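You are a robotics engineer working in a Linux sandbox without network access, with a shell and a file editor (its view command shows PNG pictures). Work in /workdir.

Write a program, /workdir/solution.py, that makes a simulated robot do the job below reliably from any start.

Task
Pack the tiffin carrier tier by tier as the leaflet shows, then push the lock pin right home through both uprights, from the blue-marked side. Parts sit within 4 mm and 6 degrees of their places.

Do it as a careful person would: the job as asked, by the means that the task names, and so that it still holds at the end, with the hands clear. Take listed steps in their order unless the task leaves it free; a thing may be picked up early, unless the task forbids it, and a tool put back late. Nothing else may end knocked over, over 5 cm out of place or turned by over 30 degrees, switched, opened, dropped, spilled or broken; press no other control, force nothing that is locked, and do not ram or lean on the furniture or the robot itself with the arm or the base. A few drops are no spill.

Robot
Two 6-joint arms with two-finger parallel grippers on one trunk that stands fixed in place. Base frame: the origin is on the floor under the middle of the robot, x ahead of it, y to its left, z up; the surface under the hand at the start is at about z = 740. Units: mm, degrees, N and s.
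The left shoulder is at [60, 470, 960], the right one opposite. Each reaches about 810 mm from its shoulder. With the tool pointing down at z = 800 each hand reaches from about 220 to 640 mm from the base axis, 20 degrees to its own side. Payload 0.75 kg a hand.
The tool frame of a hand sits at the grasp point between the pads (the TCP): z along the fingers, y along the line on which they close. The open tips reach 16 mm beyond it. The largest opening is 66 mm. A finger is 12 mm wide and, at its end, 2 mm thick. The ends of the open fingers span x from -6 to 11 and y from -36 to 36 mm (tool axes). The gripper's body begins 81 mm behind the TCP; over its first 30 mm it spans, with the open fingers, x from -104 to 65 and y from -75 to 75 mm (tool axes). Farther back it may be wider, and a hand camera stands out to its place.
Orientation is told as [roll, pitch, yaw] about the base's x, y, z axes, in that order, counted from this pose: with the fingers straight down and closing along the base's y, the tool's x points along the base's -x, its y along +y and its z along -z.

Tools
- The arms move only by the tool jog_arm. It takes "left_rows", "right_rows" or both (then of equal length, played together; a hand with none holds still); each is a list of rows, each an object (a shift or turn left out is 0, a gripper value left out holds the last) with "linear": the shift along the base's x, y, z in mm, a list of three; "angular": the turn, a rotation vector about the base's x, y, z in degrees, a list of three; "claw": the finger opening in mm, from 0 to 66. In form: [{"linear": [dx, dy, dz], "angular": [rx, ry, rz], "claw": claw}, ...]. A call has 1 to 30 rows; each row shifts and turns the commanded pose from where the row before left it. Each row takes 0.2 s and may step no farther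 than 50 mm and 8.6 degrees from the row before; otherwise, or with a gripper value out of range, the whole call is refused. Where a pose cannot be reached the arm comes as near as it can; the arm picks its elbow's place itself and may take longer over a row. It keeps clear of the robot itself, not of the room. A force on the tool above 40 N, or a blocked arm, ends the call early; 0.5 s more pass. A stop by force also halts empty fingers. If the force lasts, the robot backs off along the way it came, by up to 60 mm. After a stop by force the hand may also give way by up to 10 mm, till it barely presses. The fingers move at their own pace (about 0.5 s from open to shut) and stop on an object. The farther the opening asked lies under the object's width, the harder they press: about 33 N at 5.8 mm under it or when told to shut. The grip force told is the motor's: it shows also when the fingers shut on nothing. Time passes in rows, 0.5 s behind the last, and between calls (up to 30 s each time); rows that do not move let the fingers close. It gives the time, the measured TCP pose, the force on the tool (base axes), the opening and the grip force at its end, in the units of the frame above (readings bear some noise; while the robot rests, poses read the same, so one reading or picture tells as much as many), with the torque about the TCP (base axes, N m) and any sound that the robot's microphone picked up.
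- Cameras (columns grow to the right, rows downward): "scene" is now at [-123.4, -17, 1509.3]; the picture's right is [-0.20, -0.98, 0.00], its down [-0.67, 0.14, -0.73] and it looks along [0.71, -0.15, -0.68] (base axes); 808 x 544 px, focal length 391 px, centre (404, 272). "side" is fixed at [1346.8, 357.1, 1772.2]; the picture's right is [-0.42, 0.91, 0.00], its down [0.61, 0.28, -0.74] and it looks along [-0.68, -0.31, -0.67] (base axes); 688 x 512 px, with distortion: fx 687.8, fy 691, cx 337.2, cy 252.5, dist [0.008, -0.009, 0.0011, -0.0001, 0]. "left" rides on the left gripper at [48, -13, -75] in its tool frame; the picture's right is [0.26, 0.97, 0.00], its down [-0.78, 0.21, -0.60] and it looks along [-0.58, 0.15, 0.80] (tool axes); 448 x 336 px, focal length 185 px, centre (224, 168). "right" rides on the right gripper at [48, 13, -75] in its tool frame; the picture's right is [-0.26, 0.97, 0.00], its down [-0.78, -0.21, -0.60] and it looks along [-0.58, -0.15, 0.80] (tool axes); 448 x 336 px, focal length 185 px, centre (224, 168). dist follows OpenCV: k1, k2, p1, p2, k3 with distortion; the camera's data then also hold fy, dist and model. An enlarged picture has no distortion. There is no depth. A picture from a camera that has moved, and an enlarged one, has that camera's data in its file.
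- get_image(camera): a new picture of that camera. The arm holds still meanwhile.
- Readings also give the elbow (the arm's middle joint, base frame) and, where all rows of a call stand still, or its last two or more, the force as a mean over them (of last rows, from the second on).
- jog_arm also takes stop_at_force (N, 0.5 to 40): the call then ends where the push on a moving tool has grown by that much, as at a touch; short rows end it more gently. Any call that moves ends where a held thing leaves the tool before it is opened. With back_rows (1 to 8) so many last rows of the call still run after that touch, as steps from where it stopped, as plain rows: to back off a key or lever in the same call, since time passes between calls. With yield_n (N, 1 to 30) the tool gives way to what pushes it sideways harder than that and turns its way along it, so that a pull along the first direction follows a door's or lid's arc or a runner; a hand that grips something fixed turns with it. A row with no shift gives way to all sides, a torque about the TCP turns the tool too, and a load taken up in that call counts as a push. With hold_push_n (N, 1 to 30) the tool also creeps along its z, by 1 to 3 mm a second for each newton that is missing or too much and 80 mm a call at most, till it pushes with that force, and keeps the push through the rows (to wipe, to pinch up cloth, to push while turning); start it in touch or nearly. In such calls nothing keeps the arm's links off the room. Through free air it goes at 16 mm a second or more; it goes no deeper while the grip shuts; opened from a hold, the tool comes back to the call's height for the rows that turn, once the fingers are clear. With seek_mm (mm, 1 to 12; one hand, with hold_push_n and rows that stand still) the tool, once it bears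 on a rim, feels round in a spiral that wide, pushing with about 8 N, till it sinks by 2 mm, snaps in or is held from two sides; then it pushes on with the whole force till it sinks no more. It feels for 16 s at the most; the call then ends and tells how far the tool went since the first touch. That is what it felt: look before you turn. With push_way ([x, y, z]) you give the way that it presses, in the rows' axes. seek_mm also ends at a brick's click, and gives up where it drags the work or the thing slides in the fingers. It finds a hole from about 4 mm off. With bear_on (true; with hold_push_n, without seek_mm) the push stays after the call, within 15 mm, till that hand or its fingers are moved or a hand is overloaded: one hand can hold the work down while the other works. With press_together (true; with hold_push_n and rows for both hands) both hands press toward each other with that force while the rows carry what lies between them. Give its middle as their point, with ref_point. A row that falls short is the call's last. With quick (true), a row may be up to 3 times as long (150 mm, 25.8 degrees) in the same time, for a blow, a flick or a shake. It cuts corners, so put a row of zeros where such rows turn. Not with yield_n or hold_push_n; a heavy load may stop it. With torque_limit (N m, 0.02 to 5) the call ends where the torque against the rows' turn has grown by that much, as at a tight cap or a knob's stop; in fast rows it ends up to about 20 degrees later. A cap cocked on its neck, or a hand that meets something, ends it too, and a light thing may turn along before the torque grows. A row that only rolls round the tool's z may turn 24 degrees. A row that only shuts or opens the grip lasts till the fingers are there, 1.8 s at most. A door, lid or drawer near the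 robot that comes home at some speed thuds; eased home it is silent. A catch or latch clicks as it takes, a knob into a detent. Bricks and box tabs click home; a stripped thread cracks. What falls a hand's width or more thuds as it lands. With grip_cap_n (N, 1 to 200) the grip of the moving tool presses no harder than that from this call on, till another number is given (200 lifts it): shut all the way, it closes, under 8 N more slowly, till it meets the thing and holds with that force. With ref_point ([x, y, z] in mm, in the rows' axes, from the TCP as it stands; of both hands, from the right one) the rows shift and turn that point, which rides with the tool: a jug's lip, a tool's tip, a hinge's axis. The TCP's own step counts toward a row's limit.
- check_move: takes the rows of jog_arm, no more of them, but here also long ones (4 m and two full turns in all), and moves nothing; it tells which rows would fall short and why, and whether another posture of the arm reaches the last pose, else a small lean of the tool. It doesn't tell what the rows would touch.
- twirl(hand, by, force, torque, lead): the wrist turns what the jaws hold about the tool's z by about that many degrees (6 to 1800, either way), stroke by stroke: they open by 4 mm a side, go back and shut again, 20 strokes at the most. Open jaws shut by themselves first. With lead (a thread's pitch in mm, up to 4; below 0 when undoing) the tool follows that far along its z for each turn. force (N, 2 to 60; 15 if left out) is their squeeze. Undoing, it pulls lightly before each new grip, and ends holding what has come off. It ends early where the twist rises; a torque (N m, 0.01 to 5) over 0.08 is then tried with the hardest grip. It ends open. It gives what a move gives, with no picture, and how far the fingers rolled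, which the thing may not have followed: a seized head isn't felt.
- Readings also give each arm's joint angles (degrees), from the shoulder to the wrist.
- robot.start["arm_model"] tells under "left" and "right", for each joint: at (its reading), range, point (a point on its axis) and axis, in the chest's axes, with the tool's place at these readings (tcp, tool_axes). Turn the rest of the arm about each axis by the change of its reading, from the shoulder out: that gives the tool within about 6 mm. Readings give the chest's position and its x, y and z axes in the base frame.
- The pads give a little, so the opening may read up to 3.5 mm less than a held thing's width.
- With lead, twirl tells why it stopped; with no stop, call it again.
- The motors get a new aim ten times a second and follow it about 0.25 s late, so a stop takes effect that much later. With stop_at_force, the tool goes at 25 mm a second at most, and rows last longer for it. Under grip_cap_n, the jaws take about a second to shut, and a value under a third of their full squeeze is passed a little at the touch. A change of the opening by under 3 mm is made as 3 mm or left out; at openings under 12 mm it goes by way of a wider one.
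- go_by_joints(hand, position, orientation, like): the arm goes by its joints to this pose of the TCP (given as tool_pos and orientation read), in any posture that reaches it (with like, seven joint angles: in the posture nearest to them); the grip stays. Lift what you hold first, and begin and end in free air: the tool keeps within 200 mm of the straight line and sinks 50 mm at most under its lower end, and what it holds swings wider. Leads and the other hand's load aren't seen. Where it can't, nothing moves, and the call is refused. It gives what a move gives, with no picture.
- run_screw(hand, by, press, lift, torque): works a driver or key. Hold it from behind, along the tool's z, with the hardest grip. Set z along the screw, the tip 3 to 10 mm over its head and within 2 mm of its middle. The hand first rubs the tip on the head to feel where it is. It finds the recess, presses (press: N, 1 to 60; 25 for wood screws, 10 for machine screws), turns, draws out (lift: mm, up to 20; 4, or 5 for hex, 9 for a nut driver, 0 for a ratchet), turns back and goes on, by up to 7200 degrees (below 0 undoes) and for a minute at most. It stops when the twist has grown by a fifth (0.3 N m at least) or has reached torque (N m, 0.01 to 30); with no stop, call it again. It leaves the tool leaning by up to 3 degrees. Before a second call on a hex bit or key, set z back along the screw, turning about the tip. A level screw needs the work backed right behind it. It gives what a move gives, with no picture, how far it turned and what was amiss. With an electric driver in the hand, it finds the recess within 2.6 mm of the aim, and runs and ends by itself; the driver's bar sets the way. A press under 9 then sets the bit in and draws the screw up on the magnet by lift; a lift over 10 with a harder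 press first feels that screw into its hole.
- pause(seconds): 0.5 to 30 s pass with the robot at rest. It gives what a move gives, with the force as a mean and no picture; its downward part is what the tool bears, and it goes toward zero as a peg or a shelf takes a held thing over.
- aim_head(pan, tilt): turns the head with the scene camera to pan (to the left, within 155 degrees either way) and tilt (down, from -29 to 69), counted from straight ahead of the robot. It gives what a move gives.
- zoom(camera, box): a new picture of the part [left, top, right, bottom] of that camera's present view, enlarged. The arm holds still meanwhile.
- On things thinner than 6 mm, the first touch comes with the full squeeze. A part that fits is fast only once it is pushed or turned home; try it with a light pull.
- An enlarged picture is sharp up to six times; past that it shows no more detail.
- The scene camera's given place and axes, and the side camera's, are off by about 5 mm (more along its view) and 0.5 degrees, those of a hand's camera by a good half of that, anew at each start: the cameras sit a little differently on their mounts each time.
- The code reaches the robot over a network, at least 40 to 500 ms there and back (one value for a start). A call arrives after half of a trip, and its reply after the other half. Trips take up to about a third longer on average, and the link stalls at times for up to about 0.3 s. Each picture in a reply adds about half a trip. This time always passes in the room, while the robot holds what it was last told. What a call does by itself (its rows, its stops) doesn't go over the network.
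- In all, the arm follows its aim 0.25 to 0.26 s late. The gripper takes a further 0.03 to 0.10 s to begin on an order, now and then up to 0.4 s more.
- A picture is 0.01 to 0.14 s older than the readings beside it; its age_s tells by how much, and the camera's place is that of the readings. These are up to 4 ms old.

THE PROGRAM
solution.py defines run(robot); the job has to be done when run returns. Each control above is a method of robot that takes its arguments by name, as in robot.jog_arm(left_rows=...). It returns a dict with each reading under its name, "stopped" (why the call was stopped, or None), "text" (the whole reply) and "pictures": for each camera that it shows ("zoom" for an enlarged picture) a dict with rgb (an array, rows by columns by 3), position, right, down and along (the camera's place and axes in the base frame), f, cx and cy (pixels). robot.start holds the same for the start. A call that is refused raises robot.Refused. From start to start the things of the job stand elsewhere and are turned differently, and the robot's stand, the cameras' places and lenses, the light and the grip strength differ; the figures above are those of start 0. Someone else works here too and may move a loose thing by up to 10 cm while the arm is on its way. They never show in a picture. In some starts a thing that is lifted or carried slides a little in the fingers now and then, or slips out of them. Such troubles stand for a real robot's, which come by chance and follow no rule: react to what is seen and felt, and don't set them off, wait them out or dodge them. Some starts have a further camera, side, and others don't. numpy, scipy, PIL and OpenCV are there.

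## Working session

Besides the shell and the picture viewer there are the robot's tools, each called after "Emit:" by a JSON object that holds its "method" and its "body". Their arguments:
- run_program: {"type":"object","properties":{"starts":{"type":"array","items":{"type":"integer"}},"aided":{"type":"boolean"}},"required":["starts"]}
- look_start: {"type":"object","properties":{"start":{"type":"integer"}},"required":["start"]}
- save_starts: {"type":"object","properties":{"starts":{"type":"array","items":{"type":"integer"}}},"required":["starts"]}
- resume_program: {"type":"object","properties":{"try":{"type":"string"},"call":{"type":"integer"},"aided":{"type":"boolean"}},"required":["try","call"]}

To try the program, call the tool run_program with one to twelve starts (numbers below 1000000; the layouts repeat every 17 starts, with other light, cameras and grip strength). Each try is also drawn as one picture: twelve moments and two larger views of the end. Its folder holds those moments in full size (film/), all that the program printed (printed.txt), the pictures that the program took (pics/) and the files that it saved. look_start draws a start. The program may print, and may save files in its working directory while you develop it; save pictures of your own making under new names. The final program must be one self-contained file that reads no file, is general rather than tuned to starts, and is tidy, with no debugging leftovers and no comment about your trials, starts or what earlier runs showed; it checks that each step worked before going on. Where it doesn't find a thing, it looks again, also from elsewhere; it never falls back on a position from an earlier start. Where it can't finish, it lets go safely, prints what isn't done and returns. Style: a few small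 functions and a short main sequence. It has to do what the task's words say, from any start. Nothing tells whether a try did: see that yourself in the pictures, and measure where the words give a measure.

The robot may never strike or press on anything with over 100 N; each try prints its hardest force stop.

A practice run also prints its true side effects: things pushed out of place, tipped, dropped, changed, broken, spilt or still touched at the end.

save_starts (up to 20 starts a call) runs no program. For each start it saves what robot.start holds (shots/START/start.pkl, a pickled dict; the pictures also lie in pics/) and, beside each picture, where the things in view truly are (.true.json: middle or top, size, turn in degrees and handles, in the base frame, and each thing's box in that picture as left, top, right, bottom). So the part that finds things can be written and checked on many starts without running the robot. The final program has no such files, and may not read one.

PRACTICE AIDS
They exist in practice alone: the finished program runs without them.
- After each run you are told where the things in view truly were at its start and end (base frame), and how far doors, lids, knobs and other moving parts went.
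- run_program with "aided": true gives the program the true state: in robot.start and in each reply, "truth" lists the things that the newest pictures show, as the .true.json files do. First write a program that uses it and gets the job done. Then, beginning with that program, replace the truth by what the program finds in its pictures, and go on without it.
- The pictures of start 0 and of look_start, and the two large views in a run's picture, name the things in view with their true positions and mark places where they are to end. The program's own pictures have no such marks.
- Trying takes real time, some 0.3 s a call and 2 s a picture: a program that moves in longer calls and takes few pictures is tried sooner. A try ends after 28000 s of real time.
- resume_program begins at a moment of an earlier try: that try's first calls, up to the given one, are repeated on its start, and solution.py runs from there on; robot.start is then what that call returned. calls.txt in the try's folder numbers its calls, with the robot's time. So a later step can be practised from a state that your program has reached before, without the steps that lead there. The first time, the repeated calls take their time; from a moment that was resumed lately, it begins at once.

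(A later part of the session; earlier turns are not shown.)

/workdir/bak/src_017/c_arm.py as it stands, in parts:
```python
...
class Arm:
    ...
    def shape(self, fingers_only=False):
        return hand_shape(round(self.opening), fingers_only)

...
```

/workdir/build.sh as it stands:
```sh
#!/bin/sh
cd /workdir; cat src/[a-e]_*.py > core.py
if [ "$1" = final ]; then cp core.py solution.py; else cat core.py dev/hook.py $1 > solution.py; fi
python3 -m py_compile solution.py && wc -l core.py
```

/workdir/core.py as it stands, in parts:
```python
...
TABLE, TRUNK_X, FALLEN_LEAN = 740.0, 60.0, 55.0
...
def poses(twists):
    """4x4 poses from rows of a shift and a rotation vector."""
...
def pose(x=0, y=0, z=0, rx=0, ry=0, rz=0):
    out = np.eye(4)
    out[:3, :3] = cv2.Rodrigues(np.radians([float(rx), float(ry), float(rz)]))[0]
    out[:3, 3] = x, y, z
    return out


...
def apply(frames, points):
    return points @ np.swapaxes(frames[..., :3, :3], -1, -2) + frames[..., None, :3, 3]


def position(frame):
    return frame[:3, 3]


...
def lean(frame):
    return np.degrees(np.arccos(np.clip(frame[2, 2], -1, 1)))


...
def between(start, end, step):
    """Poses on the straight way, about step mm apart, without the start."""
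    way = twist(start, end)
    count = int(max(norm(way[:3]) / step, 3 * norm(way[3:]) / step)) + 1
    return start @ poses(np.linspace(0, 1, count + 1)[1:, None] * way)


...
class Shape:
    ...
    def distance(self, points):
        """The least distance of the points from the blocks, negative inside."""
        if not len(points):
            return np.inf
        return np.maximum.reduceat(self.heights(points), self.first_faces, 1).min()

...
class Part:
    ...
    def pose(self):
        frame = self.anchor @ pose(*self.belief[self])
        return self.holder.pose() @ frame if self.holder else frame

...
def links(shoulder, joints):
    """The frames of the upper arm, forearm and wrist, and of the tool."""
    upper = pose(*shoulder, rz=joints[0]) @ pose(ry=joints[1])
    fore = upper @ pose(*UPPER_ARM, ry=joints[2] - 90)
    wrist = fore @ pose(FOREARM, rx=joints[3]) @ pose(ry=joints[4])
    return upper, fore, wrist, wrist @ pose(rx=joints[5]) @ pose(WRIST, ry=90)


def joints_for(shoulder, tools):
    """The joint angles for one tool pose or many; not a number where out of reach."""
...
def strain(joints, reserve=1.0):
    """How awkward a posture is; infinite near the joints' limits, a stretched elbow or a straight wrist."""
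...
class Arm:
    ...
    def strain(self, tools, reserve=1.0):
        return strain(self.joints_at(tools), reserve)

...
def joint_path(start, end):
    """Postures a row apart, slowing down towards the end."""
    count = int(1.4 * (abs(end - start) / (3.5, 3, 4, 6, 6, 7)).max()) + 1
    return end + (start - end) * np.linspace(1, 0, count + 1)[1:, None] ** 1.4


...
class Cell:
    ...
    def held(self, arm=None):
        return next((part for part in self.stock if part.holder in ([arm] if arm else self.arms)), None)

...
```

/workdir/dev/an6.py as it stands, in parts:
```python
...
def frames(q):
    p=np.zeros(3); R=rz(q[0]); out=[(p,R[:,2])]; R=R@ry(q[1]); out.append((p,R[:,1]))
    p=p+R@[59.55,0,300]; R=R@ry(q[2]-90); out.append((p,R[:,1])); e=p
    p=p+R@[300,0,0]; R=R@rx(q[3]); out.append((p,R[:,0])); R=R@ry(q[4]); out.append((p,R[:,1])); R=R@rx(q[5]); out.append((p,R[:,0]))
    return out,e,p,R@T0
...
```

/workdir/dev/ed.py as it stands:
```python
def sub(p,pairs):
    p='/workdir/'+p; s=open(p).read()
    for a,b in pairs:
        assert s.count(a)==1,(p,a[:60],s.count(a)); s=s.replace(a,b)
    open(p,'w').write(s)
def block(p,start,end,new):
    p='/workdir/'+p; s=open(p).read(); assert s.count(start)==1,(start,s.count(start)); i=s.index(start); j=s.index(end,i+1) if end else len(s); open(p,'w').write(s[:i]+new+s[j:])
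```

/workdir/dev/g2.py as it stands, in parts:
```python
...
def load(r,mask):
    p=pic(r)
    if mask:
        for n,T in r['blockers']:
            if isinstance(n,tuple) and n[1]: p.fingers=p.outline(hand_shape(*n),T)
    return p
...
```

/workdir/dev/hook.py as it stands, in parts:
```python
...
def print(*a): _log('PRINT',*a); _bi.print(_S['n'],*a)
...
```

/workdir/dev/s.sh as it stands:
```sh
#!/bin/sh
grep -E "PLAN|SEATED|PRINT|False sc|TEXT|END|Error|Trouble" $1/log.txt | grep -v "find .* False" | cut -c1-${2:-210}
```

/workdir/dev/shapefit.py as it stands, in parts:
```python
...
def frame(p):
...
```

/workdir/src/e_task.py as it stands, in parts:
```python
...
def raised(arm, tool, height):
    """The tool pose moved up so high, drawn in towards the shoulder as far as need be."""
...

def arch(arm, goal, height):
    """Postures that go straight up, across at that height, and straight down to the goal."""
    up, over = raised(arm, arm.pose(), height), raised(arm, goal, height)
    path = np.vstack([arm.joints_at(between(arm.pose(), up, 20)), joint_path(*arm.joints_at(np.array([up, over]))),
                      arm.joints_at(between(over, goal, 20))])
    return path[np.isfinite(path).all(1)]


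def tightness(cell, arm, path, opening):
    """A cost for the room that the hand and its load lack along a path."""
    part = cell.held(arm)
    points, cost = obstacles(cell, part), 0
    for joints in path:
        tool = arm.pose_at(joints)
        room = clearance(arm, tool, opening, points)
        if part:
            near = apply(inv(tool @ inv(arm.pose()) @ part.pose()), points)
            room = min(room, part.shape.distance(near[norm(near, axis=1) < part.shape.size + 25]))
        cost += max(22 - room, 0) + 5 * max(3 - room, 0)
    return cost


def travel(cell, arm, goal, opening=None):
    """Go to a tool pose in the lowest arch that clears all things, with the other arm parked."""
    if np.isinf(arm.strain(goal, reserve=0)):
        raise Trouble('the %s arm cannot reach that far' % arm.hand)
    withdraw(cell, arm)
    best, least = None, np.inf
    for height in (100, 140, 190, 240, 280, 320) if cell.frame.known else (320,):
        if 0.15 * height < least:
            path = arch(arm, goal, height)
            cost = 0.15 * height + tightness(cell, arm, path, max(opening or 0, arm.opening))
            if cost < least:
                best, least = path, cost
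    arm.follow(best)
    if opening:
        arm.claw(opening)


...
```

```bash
cd /workdir && awk '$1<=186' runs/041_start116/log.txt | grep -v "scene/\(green\|yellow\|red\|lid\|curry\|rice\|chutney\|lock\)\|find scene [gyrlc]\|tight\|PARK" | cut -c1-200
```

```text
  4    2 REGROUP
  6   11  move left 35 to [ 209.7  599.  1088.7] miss [-0.3 -1.  -1.3] [-0.1 -0.   0.2] q [ 41. -37. 117.  -0.  90.   1.] F [4.6, 2.0, 3.0] o 66.0
  8   21  move right 43 to [ 209.5 -599.1 1088. ] miss [-0.5  0.9 -2. ] [ 0.2 -0.2 -0.1] q [-41. -37. 118.  -0.  89.  -1.] F [5.4, -1.0, 2.6] o 66.0
 10   21    find scene frame [557.5  52.3 740. ] x1 True sc 0.77 0.77 0.77 n 456 d [-0.7  7.5  8.7  0.   0.   0. ] err [12.2  0.   2.3] h-1.8 l1.1/0
 23   21 SURVEY missing [] fences 1668
 23   21 ORIENT
 24   53  move left 23 to [ 299.5  430.4 1026. ] miss [-0.5  0.4 -4. ] [-0.   0.8  0.1] q [ -9. -21. 118.   0.  84.  11.] F [-1.8, 0.7, -1.0] o 66.0
 25   54  claw 60 60.1
 27   54      sd [20.5 20.3 11.   2.4  2.4  2.4]
 27   54    left/yellow tier True sc 0.77 n 334 d [10.1  1.6 13.8 -3.  -1.3 -2.2] err [8.6 0.8 0.6] h-0.3 l0.0/0
 29   54      sd [4.9 2.3 6.  0.5 0.5 0.5]
 29   54    left/red tier True sc 0.85 n 284 d [-4.7  0.6  6.2 -0.1 -0.3 -0.1] err [ 9.8  1.8 -1.3] h-0.3 l0.0/0
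 31   54      sd [3.1 2.2 5.1 0.5 0.5 0.5]
 31   54    left/green tier True sc 0.82 n 208 d [-1.5  0.6  2.5  0.  -0.1 -0. ] err [ 9.6  1.5 -2.1] h-0.3 l0.0/0
 32   63  move left 21 to [ 400.6  160.1 1032.1] miss [1.  0.3 2.1] [ 0.2 -0.3 -0.2] q [-44.  19.  68.   3.  92. -22.] F [-6.3, 7.7, -3.7] o 60.1
 33   64  claw 60 60.1
 35   64      sd [4.7 3.6 5.  0.6 0.6 0.6]
 35   64    left/green tier True sc 0.78 n 307 d [-6.5 -3.8 -3.6 -0.5  0.7  0.1] err [ 8.8  1.8 -1.8] h-0.3 l0.0/0
 37   64      sd [2.  2.6 4.3 0.5 0.5 0.5]
 37   64    left/yellow tier True sc 0.86 n 268 d [-0.5  0.2  0.4 -0.1  0.1 -0.1] err [ 8.8  2.3 -1.5] h-0.3 l0.0/0
 39   64      sd [3.6 1.1 3.9 0.4 0.5 0.4]
 39   64    left/red tier True sc 0.88 n 224 d [-0.6 -0.   0.6  0.1 -0.1 -0. ] err [ 9.2  2.2 -1.3] h-0.3 l0.0/0
 40   64    scene/frame True sc 0.73 n 456 d [-0.1  1.6  2.4  0.6  0.   0.3] err [ 7.7  0.7 -0.7] h-1.3 l0.3/0
 41   64      sd [1.5 4.1 5.6 0.5 0.5 0.6]
 41   64    left/frame True sc 0.71 n 254 d [ 0.2  0.  -0.2 -0.   0.   0.3] err [ 7.7  0.8 -0.7] h-1.1 l0.4/0
 41   64 REGROUP
 43   76  move left 37 to [ 211.2  599.8 1091.4] miss [0.9 0.1 1.6] [ 0.2 -0.2  0.2] q [ 41. -39. 117.   2.  90.   3.] F [4.2, 2.1, 3.8] o 60.1
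 44   76    scene/frame True sc 0.75 n 429 d [-0.   0.6  0.9  0.2 -0.   0.2] err [ 7.7  0.8 -0.6] h-1.0 l0.3/0
 58   76 SURVEY missing [] fences 1668
 58   76 ORIENT
 59   89  move right 23 to [ 301.5 -428.3 1028.6] miss [ 1.5  1.7 -1.4] [-0.1  0.4  0. ] q [ 10. -21. 117.   0.  84. -10.] F [-1.5, 0.2, -2.0] o 66.0
 60   90  claw 60 60.1
 62   90      sd [22.7 21.7 17.9  2.5  2.3  2.4]
 62   90    right/rice box True sc 0.73 n 171 d [ 5.5  5.4 -1.9  2.1 -1.5  1.5] err [ 5.7  0.  -1.4] h-0.9 l0.0/0
 64   90      sd [3.5 3.6 6.1 0.6 0.6 0.6]
 64   90    right/curry box True sc 0.83 n 164 d [-1.4  0.7 -3.   0.5 -0.  -0.7] err [2.9 2.8 1.6] h-0.1 l0.0/0
 66   90      sd [5.6 2.4 4.9 0.5 0.5 0.5]
 66   90    right/chutney pot True sc 0.78 n 133 d [ 2.6  0.8 -3.7 -0.1  0.2 -0. ] err [4.6 0.8 0.3] h0.0 l0.0/0
 67   99  move right 22 to [ 399.8 -162.  1029.9] miss [-0.  -2.1  0.1] [0.3 0.3 0.3] q [43. 20. 69. -2. 90. 23.] F [-7.5, -8.3, -3.5] o 60.1
 68  100  claw 60 60.1
 70  100      sd [4.1 5.7 6.2 0.7 0.7 0.6]
 70  100    right/rice box True sc 0.75 n 170 d [-2.6 -5.5  3.   0.1  0.1 -0. ] err [ 5.4  0.9 -0.4] h0.1 l0.1/0
 72  100      sd [2.  3.1 4.6 0.5 0.5 0.5]
 72  100    right/curry box True sc 0.87 n 164 d [-0.9 -0.4 -0.5 -0.1  0.  -0.2] err [3.6 2.4 0.9] h-0.0 l0.1/0
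 74  100      sd [0.9 3.2 4.7 0.5 0.5 0.5]
 74  100    right/curry box True sc 0.83 n 153 d [-0.3 -3.2  3.7  0.1  0.   0.2] err [ 4.8  1.3 -0. ] h-0.8 l0.1/0
 74  100 REGROUP
 76  112  move right 36 to [ 209.4 -600.3 1090.7] miss [-0.5 -0.5  0.9] [ 0.  -0.5 -0.2] q [-41. -38. 119.  -2.  87.  -2.] F [3.5, -1.4, 3.8] o 60.1
 77  112    scene/frame True sc 0.75 n 429 d [-0.   0.4  0.7  0.1 -0.   0.2] err [ 6.7  0.7 -1. ] h-1.0 l0.2/0
 91  112 SURVEY missing [] fences 1677
 91  112   choose frame 381 ('22.9', 'frame', 'left', 'lean 45', 3, array([546.9,  52.9, 738.6]), array([358.,   6., 740.]), '-75', 'table 3.6') 
 91  112 PLAN ('22.9', 'frame', 'left', 'lean 45', 3, array([546.9,  52.9, 738.6]), array([358.,   6., 740.]), '-75', 'table 3.6') cpu 1
 91  112 PICK frame
 93  129  move left 46 to [517.5 -17.9 964.7] miss [ 1.1 -1.4  3.2] [-0.3  0.6 -0.3] q [-59.  54.  32.  43.  70. 117.] F [-9.4, 16.8, -0.8] o 60.1
 94  130  claw 19 18.9
 95  130    fingers True sc 0.91 n 74 d [ 0.4 -0.  -2.6 -0.1  0.   0.1] 
 96  130      sd [3.5 3.3 4.1 0.7 0.7 0.8]
 96  130    left/frame True sc 0.65 n 181 d [-0.2  0.5  0.4 -0.5  0.1 -0.6] err [ 6.1  0.9 -0.6] h-1.2 l0.3/0
 97  134  move left 8 to [531.6 -14.3 922.3] miss [ 0.9  1.9 -2.6] [ 0.2  0.1 -0.1] q [-58.  56.  36.  44.  64. 114.] F [2.2, -5.0, 1.9] o 18.9
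 98  135  move left 3 to [528.3 -17.  926.1] miss [-2.4 -0.8  1.2] [ 0.2 -0.1 -0.1] q [-58.  56.  35.  43.  65. 114.] F [-10.8, 16.7, 0.1] o 18.9
 99  135      sd [1.3 1.3 3.4 0.5 0.5 0.6]
 99  135    left/frame True sc 0.68 n 165 d [-0.3 -0.5 -1.1 -0.4  0.2  0.3] err [ 5.9  1.  -0.6] h-1.1 l0.3/0
100  138  move left 7 to [545.6 -13.7 893.1] miss [1.4 2.4 0.6] [ 0.3 -0.1 -0.1] q [-57.  61.  33.  44.  62. 114.] F [-10.1, 16.1, 1.5] o 18.9
101  138      sd [1.2 1.  3.  0.5 0.5 0.6]
101  138    left/frame True sc 0.64 n 162 d [-0.4 -0.6 -2.1  0.  -0.1  0.6] err [ 6.4  0.8 -1.1] h-0.7 l0.3/0
102  140  move left 3 to [545.7 -16.1 893.2] miss [0.6 0.2 1.1] [-0.2 -0.  -0.2] q [-57.  61.  32.  44.  63. 114.] F [-8.2, 12.2, 1.3] o 18.9
103  141  claw 0 2.5
104  144  move left 7 to [544.3 -16.7 912.1] miss [-1.5 -0.6 -6. ] [-0.  -0.6  0.2] q [-57.  61.  28.  42.  66. 117.] F [0.8, -1.0, -7.8] o 2.5
105  144      sd [2.3 2.2 3.4 2.4 2.4 2.4]
105  144    left/frame True sc 0.61 n 75 d [-0.7 -0.1 -2.3  0.1  0.2  0.5] err [ 6.4  1.6 -2.1] h0.6 l0.5/1
105  144   choose frame 667 ('4.2', 'frame', 'left', 'lean 45', 3, array([543.6,  51.6, 756.4]), array([358.,   6., 740.]), '-75', 'table 3.6') 
105  144 PLAN ('4.2', 'frame', 'left', 'lean 45', 3, array([543.6,  51.6, 756.4]), array([358.,   6., 740.]), '-75', 'table 3.6') cpu 0
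105  144 SET_DOWN frame
107  155  move left 37 to [342.   74.4 929.2] miss [ 0.1  2.  -6. ] [-0.7  0.1 -0.8] q [-43.  45.  56. -34. 104. -57.] F [9.5, -8.8, -5.0] o 2.5
108  155      sd [1.8 1.8 3.5 2.3 2.3 2.4]
108  155    left/frame False sc 0.31 0.29 0.28 n 186 d [ 40.3 -28.   -5.4  -5.8 -11.7   5.4] err [ 42.9   9.3 -15.2] h1.1 l1.2/31
109  155    scene/frame False sc 0.24 0.22 0.20 n 461 d [ 4.  -9.8  8.1  0.5 -1.3 -5.8] err [ 42.9   9.3 -16.2] h1.1 l1.2/31
110  159  move left 6 to [342.1  72.1 913.9] miss [ 0.5 -0.3 -1.6] [-0.1 -0.   0.2] q [-43.  46.  57. -34. 102. -55.] F [1.0, -0.8, -0.2] o 2.5
111  159      sd [2.4 2.3 3.8 3.2 3.2 3.3]
111  159    left/frame False sc 0.30 0.28 0.28 n 96 d [-1.6 -7.4  3.6 -1.1  3.7 -3.4] err [ 42.3   8.6 -15.1] h0.8 l0.1/31
112  159    scene/frame False sc 0.47 0.24 0.22 n 375 d [ -3.2 -73.3  11.  -22.3   0.1  -5.8] err [ 42.3   8.6 -15.1] h0.8 l0.1/31
113  162  move left 5 to [342.   71.7 904.9] miss [ 0.4 -0.6 -0.6] [-0.1 -0.   0.2] q [-43.  46.  58. -34. 101. -54.] F [0.1, -0.1, 0.1] o 2.5
114  162      sd [2.8 2.8 4.1 3.9 3.9 4. ]
114  162    left/frame False sc 0.27 0.26 0.26 n 134 d [ 54.8 -13.    8.5  -1.8 -17.2   5.6] err [ 42.2   8.2 -15. ] h0.8 l0.1/31
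115  162    scene/frame False sc 0.25 0.24 0.24 n 449 d [ 13.2 -17.6   6.6   0.9  -6.4 -14.4] err [ 42.2   8.2 -15. ] h0.8 l0.1/31
116  166  move left 5 to [341.1  72.1 898.6] miss [-0.5 -0.2  5.6] [0.1 0.1 0.7] q [-43.  47.  59. -34. 100. -53.] F [1.8, 0.3, 5.3] o 2.5
116  166 LET_GO frame
117  168  claw 21 20.5
118  171  move left 12 to [339.3  68.8 947.1] miss [-1.3 -2.4  5.5] [0.5 0.  0.7] q [-43.  44.  55. -36. 105. -57.] F [7.6, -6.8, -2.3] o 20.5
119  171      sd [4.2 4.1 3.7 0.6 0.6 3. ]
119  171    left/frame False sc 0.37 0.21 0.14 n 147 d [-25.9 -32.6   0.4  -1.5  -1.2  41.5] err [157.9  19.   25.5] h14.8 l0.0/26
120  171    scene/frame False sc 0.11 0.11 0.10 n 431 d [  1.8   1.6  -2.5  -0.   -0.8 -16.6] err [157.9  19.   25.5] h14.8 l0.0/26
120  171 REGROUP
122  183  move left 41 to [ 209.2  597.4 1091. ] miss [-0.8 -2.6  1. ] [ 0.4 -0.8  0.4] q [ 41. -40. 118.   2.  89.   4.] F [4.2, 1.0, 5.1] o 20.5
123  183    find scene frame [355.9   3.  740. ] x1 False sc 0.20 0.19 0.19 n 461 d [ 0.3  0.   0.7 -0.4  0.   0.4] 
138  183    find scene frame [608.6 624.7 740. ] x1 False sc 0.30 0.29 0.28 n 431 d [ 4.4 -0.1 -3.5 -0.1 -0.3  0.2] 
139  183    find scene frame [ 510.7 -288.9  740. ] x1 False sc 0.15 0.15 0.15 n 370 d [ 1.6 -9.2  1.3 -5.   0.7  0.1] 
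140  183    find scene frame [812.5 202.9 740. ] x1 False sc 0.39 0.39 0.39 n 404 d [ 0.3 -2.2 -1.2 -1.3  0.   1.6] 
141  183    find scene frame [780.4  19.3 740. ] x1 False sc 0.42 0.42 0.42 n 445 d [-0.4  7.8  5.3  0.1 -0.   0. ] 
142  183    find scene frame [ 419.9 -118.9  740. ] x1 False sc 0.27 0.25 0.24 n 385 d [-1.4 -0.1 -0.   0.1  9.5  0. ] 
143  183    find scene frame [770.3 -65.9 740. ] x1 False sc 0.45 0.45 0.45 n 400 d [ 2.4 -1.  -3.2  1.9 -0.5 -2.4] 
143  183 SURVEY missing ['frame'] fences 1677
143  183 SEARCH_FOR
145  183    find scene frame [608.6 624.4 740. ] x4 False sc 0.34 0.33 0.33 n 404 d [-10.8 -21.4  -5.   -1.6   5.3   2.9] 
146  183    find scene frame [566.1 293.8 740. ] x4 False sc 0.31 0.31 0.30 n 324 d [ -7.7 -22.9 -28.3  -0.    0.1  -0.1] 
147  183    find scene frame [ 564.6 -285.1  740. ] x4 False sc 0.16 0.15 0.15 n 341 d [ -3.   -4.8 -18.4   4.5  -4.7  11. ] 
148  183    find scene frame [780.8  19.7 740. ] x4 False sc 0.43 0.43 0.42 n 441 d [-0.9 18.5  7.6  0.3  0.  -0. ] 
149  183    find scene frame [ 416.7 -124.5  740. ] x4 False sc 0.30 0.30 0.30 n 412 d [ 5.9  1.2 -7.4 -4.8  0.7  2.7] 
150  183    find scene frame [ 510.9 -289.   740. ] x4 False sc 0.17 0.17 0.17 n 317 d [-9.3 -2.2  0.7 11.1  2.9  0.5] 
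151  235  move right 24 to [ 299.3 -430.2 1027.1] miss [-0.6 -0.2 -2.9] [ 0.3  0.3 -0.4] q [ 11. -22. 120.  -3.  81. -10.] F [0.7, -0.1, 3.1] o 60.1
152  236  claw 60 60.1
154  236    find right frame [806.8 -74.6 740. ] x4 False sc 0.56 0.56 0.55 n 206 d [-0.7 -9.3 -5.6  0.3 -0.4 -7.3] 
155  236    find right frame [ 505.6 -292.9  740. ] x4 False sc 0.40 0.40 0.40 n 372 d [  6.8 -13.5   8.5  -9.5  -8.4   7.6] 
156  236    find right frame [ 568.8 -275.5  740. ] x4 False sc 0.35 0.34 0.34 n 301 d [ -4.9  -2.6 -12.7  -8.8 -17.   20.4] 
157  236    find right frame [ 364.  -154.5  740. ] x4 False sc 0.37 0.30 0.26 n 171 d [-2.9 17.8  4.   9.3 -4.6  5.8] 
158  236    find right frame [ 724.6 -101.5  740. ] x4 False sc 0.46 0.45 0.44 n 198 d [ 16.8 -11.  -13.7   6.   -9.4  -2.6] 
159  261  move right 25 to [ 400.4 -158.6 1031. ] miss [0.5 1.4 1. ] [-0.3  0.1  0.2] q [44. 20. 69. -2. 89. 23.] F [10.2, 9.3, 2.6] o 60.1
160  263  claw 60 60.1
162  263    find right frame [788.6  55.2 740. ] x4 False sc 0.48 0.47 0.46 n 420 d [ 4.2 -3.5 11.3 13.7 -2.8  2. ] 
163  263    find right frame [ 505.8 -287.7  740. ] x4 False sc 0.37 0.34 0.32 n 302 d [-6.5 -0.4 -8.6 -2.8 24.3  0.7] 
164  263    find right frame [ 608.1 -137.4  740. ] x4 False sc 0.40 0.40 0.39 n 316 d [  3.1  -0.8 -10.2   0.1  -0.4   0.2] 
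165  263    find right frame [ 412.4 -120.3  740. ] x4 False sc 0.38 0.38 0.38 n 392 d [  6.6  -3.8   1.2  -4.1 -11.1  -3.8] 
167  263    find right frame [ 584.3 -594.2  740. ] x4 False sc 0.60 0.58 0.56 n 55 d [-1.1  2.7  1.3 -3.8 -0.9 -5.6] 
168  288  move right 19 to [ 449.6 -432.9 1028.2] miss [-0.4 -2.9 -1.8] [ 0.3 -0.2  0.1] q [  7.   6.  90.  -2.  82. -14.] F [1.3, 2.0, 3.7] o 60.1
169  289  claw 60 60.1
172  289    find right frame [ 478.1 -296.1  740. ] x4 False sc 0.33 0.32 0.32 n 338 d [  9.6 -14.2  -9.9  -5.8  -6.6   0.7] 
173  289    find right frame [ 415.8 -123.7  740. ] x4 False sc 0.28 0.27 0.26 n 196 d [-8.4 -0.8 -7.4  6.7 -3.5  0.5] 
174  289    find right frame [ 566.7 -304.5  740. ] x4 False sc 0.77 0.70 0.69 n 90 d [2.  0.8 5.2 2.  4.7 3. ] 
175  306  move right 24 to [ 298.5 -129.4 1028.6] miss [-1.5  0.6 -1.4] [-0.1  0.2 -0. ] q [56. 11. 83. -2. 85. 35.] F [2.9, 0.8, 4.8] o 60.1
176  307  claw 60 60.1
178  307    find right frame [ 618.6 -142.9  740. ] x4 False sc 0.44 0.43 0.43 n 386 d [-9.7 20.6 16.5  6.3  5.2 -2. ] 
179  307    find right frame [785.   50.6 740. ] x4 False sc 0.44 0.44 0.44 n 403 d [-2.2  1.1 20.7 12.  -0.9 -3.3] 
180  307    find right frame [ 448.6 -314.6  740. ] x4 False sc 0.50 0.49 0.49 n 242 d [  0.5  -1.1 -10.    0.3   0.1   0.4] 
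181  307      sd [6.6 9.9 5.4 3.  3.1 3.1]
181  307    right/frame True sc 0.67 0.64 0.63 n 309 d [ -4.5 -14.8   7.9  11.9   0.5   4.4] err [787.9 325.   15.5] h26.4 l29.6/26
183  333  move right 41 to [ 206.3 -599.7 1092.5] miss [-3.5  0.2  2.4] [ 0.1 -0.2  0. ] q [-42. -38. 119.  -2.  88.  -2.] F [4.6, -1.7, 3.9] o 60.1
183  333   choose frame 688 None 
183  333   choose green tier 2 None 
183  333   choose green tier 2 None {'taking': False}
183  333   choose green tier 2 None {'taking': False}
183  333 PLAN None cpu 0
183  333 PRINT Looking again: there is no way to pack the green tier
183  333 REGROUP
184  333    find scene frame [942.1 315.  710.1] x1 False sc 0.31 0.31 0.31 n 384 d [-1.   2.5  0.9 -0.  -0.1 -1.3] 
```

View /workdir/runs/041_start116/film.png

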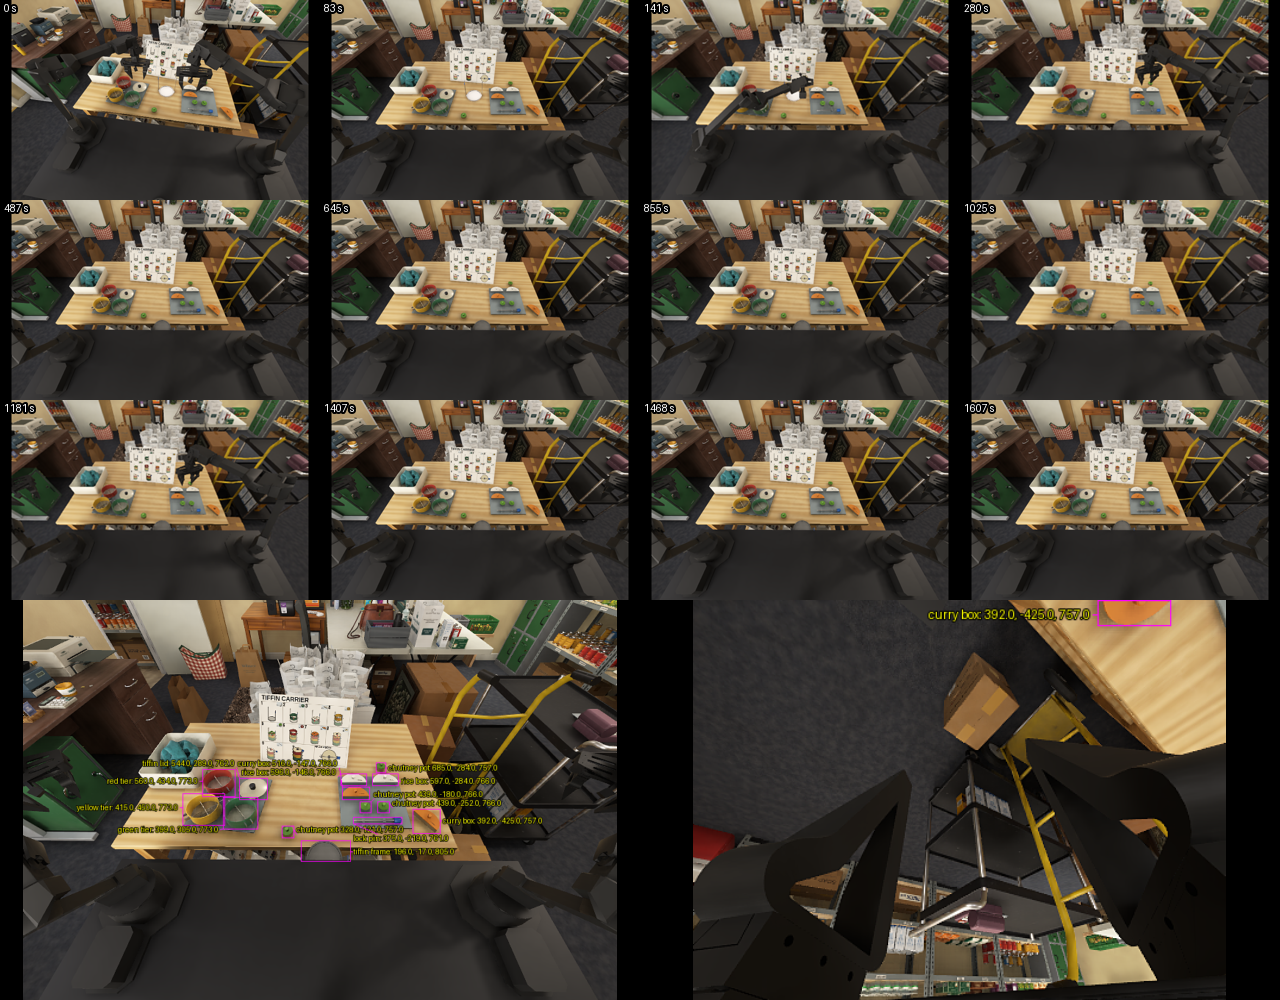

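```bash
cd /workdir && awk '$1>=100 && $1<=135' runs/041_start133/log.txt | grep -v "scene/\(green\|yellow\|red\|lid\|curry\|rice\|chutney\|lock\)\|find scene [gyrlc]\|PARK\| sd " | cut -c1-200 | head -30; awk '$1==105' runs/041_start116/log.txt | grep tight; cat > dev/g3.py <<'EOF'
import sys,pickle,glob; sys.path.insert(0,'/workdir')
from core import *
np.set_printoptions(precision=1,suppress=True,linewidth=200)
for d in sorted(glob.glob('runs/03[0-4]_start*')+glob.glob('runs/04*_start*')):
    try: S=pickle.load(open(d+'/servo.pkl','rb'))
    except Exception: continue
    prev=None
    for s in S:
        sh=np.array([60,470 if s['hand']=='left' else -470,960.])
        if s['held']!='frame':
            prev=s; F=None; continue
        if F is None:
            T=links(sh,s['j0'])[-1]; y=T[:3,1]; best=None
            F='?'
            T0=T
        if len(s['path'])>14:
            out=[]
            for j in s['path']:
                R=links(sh,j)[-1]@inv(T0); c=position(T0)*(1,1,0)+(0,0,position(T0)[2]-156)
                y=T0[:3,1]*(1,1,0); y/=norm(y)
                lows=[apply(R,np.array([c+sg*69*y+65*np.array([np.cos(a),np.sin(a),0]) for a in np.arange(0,6.3,.3)]))[:,2].min()-c[2] for sg in(1,-1)]
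                out.append((min(lows),max(lows),lean(R),position(links(sh,j)[-1])[2]-position(T0)[2]))
            out=np.array(out); print(d[5:],s['n'],len(out),'low %.0f..%.0f lean %.0f tcp %.0f..%.0f'%(out[:,0].min(),out[:,1].min(),out[:,2].max(),out[:,3].min(),out[:,3].max()))
EOF
python3 dev/g3.py
```

```text
100  132  move left 7 to [533.1 -16.  892.7] miss [ 1.8  1.3 -1. ] [ 0.2 -0.   0. ] q [-57.  61.  33.  44.  62. 113.] F [-10.8, 15.7, 0.0] o 19.0
101  132    left/frame True sc 0.68 n 165 d [-0.3 -0.5 -2.  -0.1 -0.   0.7] err [-7.3 -0.4  0.5] h-0.4 l0.1/0
102  134  move left 1 to [532.2 -17.3 893.4] miss [ 0.2  0.1 -0.3] [-0.2 -0.   0.2] q [-57.  62.  32.  44.  63. 114.] F [-5.5, 9.1, 0.5] o 19.0
103  135  claw 0 2.6
104  137  move left 7 to [529.8 -17.1 910.9] miss [-2.3  0.3 -7.4] [ 0.1 -0.8  0.2] q [-57.  61.  29.  42.  66. 116.] F [11.1, -15.8, -6.6] o 2.6
105  137    left/frame True sc 0.71 n 109 d [-0.7 -0.6 -2.2 -0.   1.  -0.2] err [-7.   0.9  0. ] h0.4 l1.0/1
105  137   choose frame 667 ('3.7', 'frame', 'left', 'lean 45', 3, array([529. ,  51.7, 756.6]), array([346.,   6., 740.]), '-75', 'table 3.1') 
105  137 PLAN ('3.7', 'frame', 'left', 'lean 45', 3, array([529. ,  51.7, 756.6]), array([346.,   6., 740.]), '-75', 'table 3.1') cpu 0
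105  137 SET_DOWN frame
105  137   tight 2
106  143 TEXT ['stopped in row 20 (left hand): the held thing left the tool; the commanded pose is now the measured one']
107  144 PRINT Looking again: the left arm was stopped: stopped in row 20 (left hand): the held thing left the tool; the commanded pose is now the measured one
107  144 REGROUP
107  144 UNLOAD frame
107  144   tight 0
109  155  move left 48 to [ 211.6  599.2 1093.8] miss [ 1.3 -1.3  3.9] [-0.4 -0.5  0.5] q [ 38. -37. 116.   4.  89.   1.] F [2.5, 2.3, 4.4] o 0.0
124  155    find scene frame [448.4 116.5 740. ] x1 True sc 0.79 0.78 0.78 n 398 d [-0.6 -3.6 -0.9 -0.1  0.   3.4] err [-7.4 -0.5  0.5] h-0.2 l0.0/0
124  155 SURVEY missing [] fences 1866
124  155   choose frame 240 ('2.3', 'frame', 'left', 'lean 15', 3, array([442.7, 121.6, 740. ]), array([346.,  -6., 740.]), '-120', 'table 1.0') 
124  155 PLAN ('2.3', 'frame', 'left', 'lean 15', 3, array([442.7, 121.6, 740. ]), array([346.,  -6., 740.]), '-120', 'table 1.0') cpu 0
124  155 PICK frame
124  155   tight 0
126  170  move left 33 to [385.6 160.4 973.6] miss [ 2.3  2.6 -2.6] [ 0.2 -0.5 -0.3] q [-38.  17.  85. -13.  74.  82.] F [-7.7, 6.4, -1.3] o 0.0
127  171  claw 19 19.0
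128  171    left/frame True sc 0.75 n 400 d [-0.9 -0.7  0.2  0.2  0.2 -0.2] err [-7.3 -0.3  0.5] h-0.4 l0.0/0
129  174  move left 7 to [383.6 153.2 937.4] miss [ 2.3 -0.2  0.9] [-0.1 -0.2  0.1] q [-39.  19.  89. -13.  67.  83.] F [1.9, -0.2, 3.0] o 19.0
130  174    left/frame True sc 0.74 n 394 d [ 0.   0.3  0.2  0.1  0.  -0. ] err [-7.3 -0.3  0.5] h-0.4 l0.0/0
131  176  move left 7 to [380.4 148.5 902.6] miss [ 0.9 -0.7  0.8] [-0.2  0.1  0. ] q [-40.  22.  92. -13.  61.  84.] F [0.7, -0.4, 3.6] o 19.0
132  176    left/frame True sc 0.77 n 349 d [-0.1  0.2  0.6  0.1  0.   0.1] err [-7.3 -0.4  0.5] h-0.3 l0.0/0
133  178  claw 0 2.6
105  144   tight 10
105  144   tight 10
031_start67 79 37 low 16..18 lean 6 tcp 18..40
031_start69 38 16 low 12..14 lean 6 tcp 18..40
031_start71 47 28 low 13..16 lean 8 tcp 17..45
031_start73 110 19 low 16..18 lean 1 tcp 19..40
031_start74 40 45 low 29..30 lean 34 tcp 31..83
031_start75 42 32 low 5..12 lean 14 tcp 20..35
031_start76 81 41 low 25..29 lean 29 tcp 29..81
031_start76 123 17 low 20..21 lean 2 tcp 21..39
031_start77 38 27 low 15..20 lean 9 tcp 22..45
031_start78 151 22 low 1..2 lean 12 tcp 11..38
032_start74 40 45 low 29..29 lean 35 tcp 30..83
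032_start79 36 23 low 13..18 lean 8 tcp 19..38
032_start80 122 22 low 9..16 lean 7 tcp 16..38
032_start82 40 37 low -59..-36 lean 46 tcp -39..26
032_start82 46 27 low -15..-8 lean 33 tcp -3..7
032_start82 49 15 low -26..-25 lean 34 tcp -16..5
032_start83 37 34 low 7..13 lean 15 tcp 20..43
032_start84 83 35 low 16..18 lean 6 tcp 18..40
032_start86 36 16 low 15..16 lean 5 tcp 20..40
032_start88 40 28 low 13..15 lean 9 tcp 17..46
034_start103 38 16 low 9..11 lean 6 tcp 15..40
034_start111 39 28 low 7..11 lean 11 tcp 16..38
040_start112 115 29 low 25..27 lean 22 tcp 28..84
040_start113 38 23 low 12..17 lean 8 tcp 18..38
040_start114 128 25 low 28..31 lean 7 tcp 31..78
040_start117 39 36 low 16..17 lean 6 tcp 18..41
040_start118 82 35 low 15..17 lean 5 tcp 18..40
040_start120 36 16 low 14..17 lean 5 tcp 20..40
040_start122 40 28 low 13..15 lean 8 tcp 17..46
041_start116 107 37 low -52..-31 lean 47 tcp -33..28
041_start133 136 27 low 17..19 lean 6 tcp 19..44
```

```bash
cd /workdir && sed -n 1,100p src/a_geometry.py
```

```text
"""Pack the tiffin carrier tier by tier and lock it with its pin.

Parts are found by colour and measured by fitting their edges in the pictures.
One Kalman filter holds their poses together with the errors of the arms and
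cameras, so every close look also corrects the reach. Units: mm and degrees.
"""
from collections import namedtuple
from functools import lru_cache
from itertools import product

import cv2
import numpy as np
from numpy.lib.stride_tricks import sliding_window_view
from numpy.linalg import inv, norm, solve
from scipy.spatial import ConvexHull
from scipy.spatial.transform import Rotation

TABLE, TRUNK_X, FALLEN_LEAN = 740.0, 60.0, 55.0
DOWN = np.diag([-1.0, 1.0, -1.0, 1.0])


class Trouble(Exception):
    """A step did not work out, but may after a new look."""


class Stuck(Exception):
    """The job cannot be finished."""


# ---------------------------------------------------------------------- poses

def poses(twists):
    """4x4 poses from rows of a shift and a rotation vector."""
    twists = np.asarray(twists, float)
    out = np.zeros(twists.shape[:-1] + (4, 4))
    spin = Rotation.from_rotvec(np.radians(twists[..., 3:]).reshape(-1, 3))
    out[..., :3, :3] = spin.as_matrix().reshape(out[..., :3, :3].shape)
    out[..., :3, 3] = twists[..., :3]
    out[..., 3, 3] = 1
    return out


def pose(x=0, y=0, z=0, rx=0, ry=0, rz=0):
    out = np.eye(4)
    out[:3, :3] = cv2.Rodrigues(np.radians([float(rx), float(ry), float(rz)]))[0]
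    out[:3, 3] = x, y, z
    return out


def twist(start, end):
    """The shift and rotation vector from one pose to another, in the axes of the first."""
    step = inv(start) @ end
    return np.r_[step[:3, 3], np.degrees(Rotation.from_matrix(step[:3, :3]).as_rotvec())]


def apply(frames, points):
    return points @ np.swapaxes(frames[..., :3, :3], -1, -2) + frames[..., None, :3, 3]


def position(frame):
    return frame[:3, 3]


def apart(frames, other):
    """The level distance between poses."""
    return norm(frames[..., :2, 3] - other[:2, 3], axis=-1)


def heading(frames):
    return np.degrees(np.arctan2(frames[..., 1, 0], frames[..., 0, 0]))


def lean(frame):
    return np.degrees(np.arccos(np.clip(frame[2, 2], -1, 1)))


def level(frame, z):
    """The pose set upright at that height."""
    return pose(*position(frame)[:2], z, rz=heading(frame))


def slid_to(frame, eye, z):
    """The pose moved along the line of sight from that eye, to that height."""
    ray = position(frame) - position(eye)
    return pose(*ray * (z - frame[2, 3]) / ray[2]) @ frame


def between(start, end, step):
    """Poses on the straight way, about step mm apart, without the start."""
    way = twist(start, end)
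    count = int(max(norm(way[:3]) / step, 3 * norm(way[3:]) / step)) + 1
    return start @ poses(np.linspace(0, 1, count + 1)[1:, None] * way)


def circle(radius, z, count):
    angle = np.arange(count) * 2 * np.pi / count
    return np.c_[radius * np.cos(angle), radius * np.sin(angle), np.full(count, z)]


# --------------------------------------------------------------------- shapes
```

```bash
cd /workdir && cat > /tmp/e5.py <<'EOF'
import sys; sys.path.insert(0,'dev')
from ed import sub
sub('src/a_geometry.py',[("""def position(frame):
    return frame[:3, 3]""","""def position(frames):
    return frames[..., :3, 3]""")])
sub('src/e_task.py',[
("""def arch(arm, goal, height):
    \"\"\"Postures that go straight up, across at that height, and straight down to the goal.\"\"\"
    up, over = raised(arm, arm.pose(), height), raised(arm, goal, height)
    path = np.vstack([arm.joints_at(between(arm.pose(), up, 20)), joint_path(*arm.joints_at(np.array([up, over]))),
                      arm.joints_at(between(over, goal, 20))])
""","""def levelled(arm, path):
    \"\"\"The postures, leaned as far as the wrist allows so that a load tilts no more than it has to.\"\"\"
    tools = np.array([arm.pose_at(joints) for joints in path])
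    ups = tools[:, 2, :3]
    tilts, axes = np.degrees(np.arccos(np.clip(ups @ ups[-1], -1, 1))), np.cross(ups[-1], ups)
    turns = axes * (np.maximum(tilts - tilts[0] - 8, 0) / (norm(axes, axis=1) + 1e-9))[:, None]
    leaned = arm.joints_at(tools @ poses(np.linspace(1, 0, 21)[:, None, None] * np.c_[0 * turns, turns]))
    usable = np.isfinite(strain(leaned, reserve=0.6))
    return np.where(usable.any(0)[:, None], leaned[usable.argmax(0), np.arange(len(path))], path)


def arch(arm, goal, height, loaded):
    \"\"\"Postures that go straight up, across at that height, and straight down to the goal.\"\"\"
    up, over = raised(arm, arm.pose(), height), raised(arm, goal, height)
    across = joint_path(*arm.joints_at(np.array([up, over])))
    path = np.vstack([arm.joints_at(between(arm.pose(), up, 20)), levelled(arm, across) if loaded else across,
                      arm.joints_at(between(over, goal, 20))])
"""),
("            path = arch(arm, goal, height)\n","            path = arch(arm, goal, height, cell.held(arm))\n"),
("""            near = apply(inv(tool @ inv(arm.pose()) @ part.pose()), points)
            room = min(room, part.shape.distance(near[norm(near, axis=1) < part.shape.size + 25]))
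""","""            load = tool @ inv(arm.pose()) @ part.pose()
            near = apply(inv(load), points)
            room = min(room, part.shape.distance(near[norm(near, axis=1) < part.shape.size + 25]),
                       apply(load, part.shape.corners)[:, 2].min() - TABLE)
"""),
])
EOF
python3 /tmp/e5.py; ./build.sh; cat > dev/g4.py <<'EOF'
import sys,pickle,glob,collections; sys.path.insert(0,'/workdir')
from core import *
np.set_printoptions(precision=0,suppress=True,linewidth=200)
class A:
    def __init__(s,sh): s.sh=sh
    def pose_at(s,j): return links(s.sh,j)[-1]
    def joints_at(s,t): return joints_for(s.sh,t)
C=collections.defaultdict(list)
for d in sorted(glob.glob('runs/03[0-4]_start*')+glob.glob('runs/04*_start*')):
    try: S=pickle.load(open(d+'/servo.pkl','rb'))
    except Exception: continue
    for s in S:
        if not s['held'] or len(s['path'])<15: continue
        a=A(np.array([60,470 if s['hand']=='left' else -470,960.])); P=s['path']; Q=levelled(a,P)
        tl=lambda P:max(lean(a.pose_at(j)@inv(a.pose_at(P[-1]))) for j in P)
        C[s['held']].append((tl(P),tl(Q)))
        if tl(P)>33: print(d[5:],s['n'],s['held'],'%.0f -> %.0f'%(tl(P),tl(Q)),'start %.0f'%tl(P[[0,-1]]),'max step',abs(np.diff(P,axis=0)).max(0),abs(np.diff(Q,axis=0)).max(0))
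        if d.endswith('041_start116'): print(Q[::3])
for k,v in C.items(): print(k,len(v),np.percentile(v,(50,90,100),axis=0).T.round().tolist())
EOF
python3 dev/g4.py
```

```text
1804 core.py
030_start8 73 curry box 52 -> 52 start 52 max step [1. 2. 2. 1. 3. 7.] [1. 2. 2. 1. 3. 7.]
030_start8 129 curry box 55 -> 55 start 52 max step [1. 2. 1. 2. 3. 7.] [1. 2. 1. 2. 3. 7.]
032_start82 40 frame 40 -> 36 start 6 max step [1. 1. 1. 3. 2. 7.] [1. 4. 7. 3. 5. 7.]
032_start88 219 rice box 36 -> 17 start 9 max step [1. 3. 3. 1. 3. 7.] [2. 4. 8. 5. 4. 9.]
040_start122 205 rice box 39 -> 18 start 10 max step [2. 2. 3. 1. 3. 7.] [2. 4. 8. 5. 4. 9.]
041_start116 107 frame 41 -> 37 start 6 max step [1. 1. 1. 3. 2. 7.] [1. 4. 7. 3. 4. 7.]
[[-57.  61.  28.  42.  66. 117.]
 [-55.  59.  31.  33.  70.  96.]
 [-54.  61.  28.  26.  79.  78.]
 [-53.  60.  29.  18.  85.  59.]
 [-51.  59.  30.  10.  91.  40.]
 [-50.  58.  33.   2.  95.  22.]
 [-48.  59.  30.  -5. 103.   4.]
 [-47.  59.  31. -13. 108. -13.]
 [-46.  60.  29. -21. 114. -29.]
 [-45.  49.  48. -25. 103. -37.]
 [-44.  46.  54. -30. 102. -46.]
 [-43.  45.  55. -33. 103. -54.]
 [-43.  45.  56. -35. 104. -57.]]
curry box 77 [[2.0, 7.0, 55.0], [2.0, 7.0, 55.0]]
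chutney pot 273 [[1.0, 13.0, 31.0], [1.0, 12.0, 31.0]]
frame 31 [[7.0, 32.0, 41.0], [7.0, 24.0, 37.0]]
green tier 74 [[1.0, 7.0, 9.0], [1.0, 7.0, 9.0]]
rice box 176 [[2.0, 10.0, 39.0], [2.0, 10.0, 21.0]]
yellow tier 63 [[1.0, 4.0, 11.0], [1.0, 4.0, 11.0]]
red tier 36 [[4.0, 8.0, 13.0], [4.0, 8.0, 13.0]]
lid 36 [[1.0, 1.0, 3.0], [1.0, 1.0, 3.0]]
lock pin 69 [[0.0, 2.0, 7.0], [0.0, 2.0, 7.0]]
```

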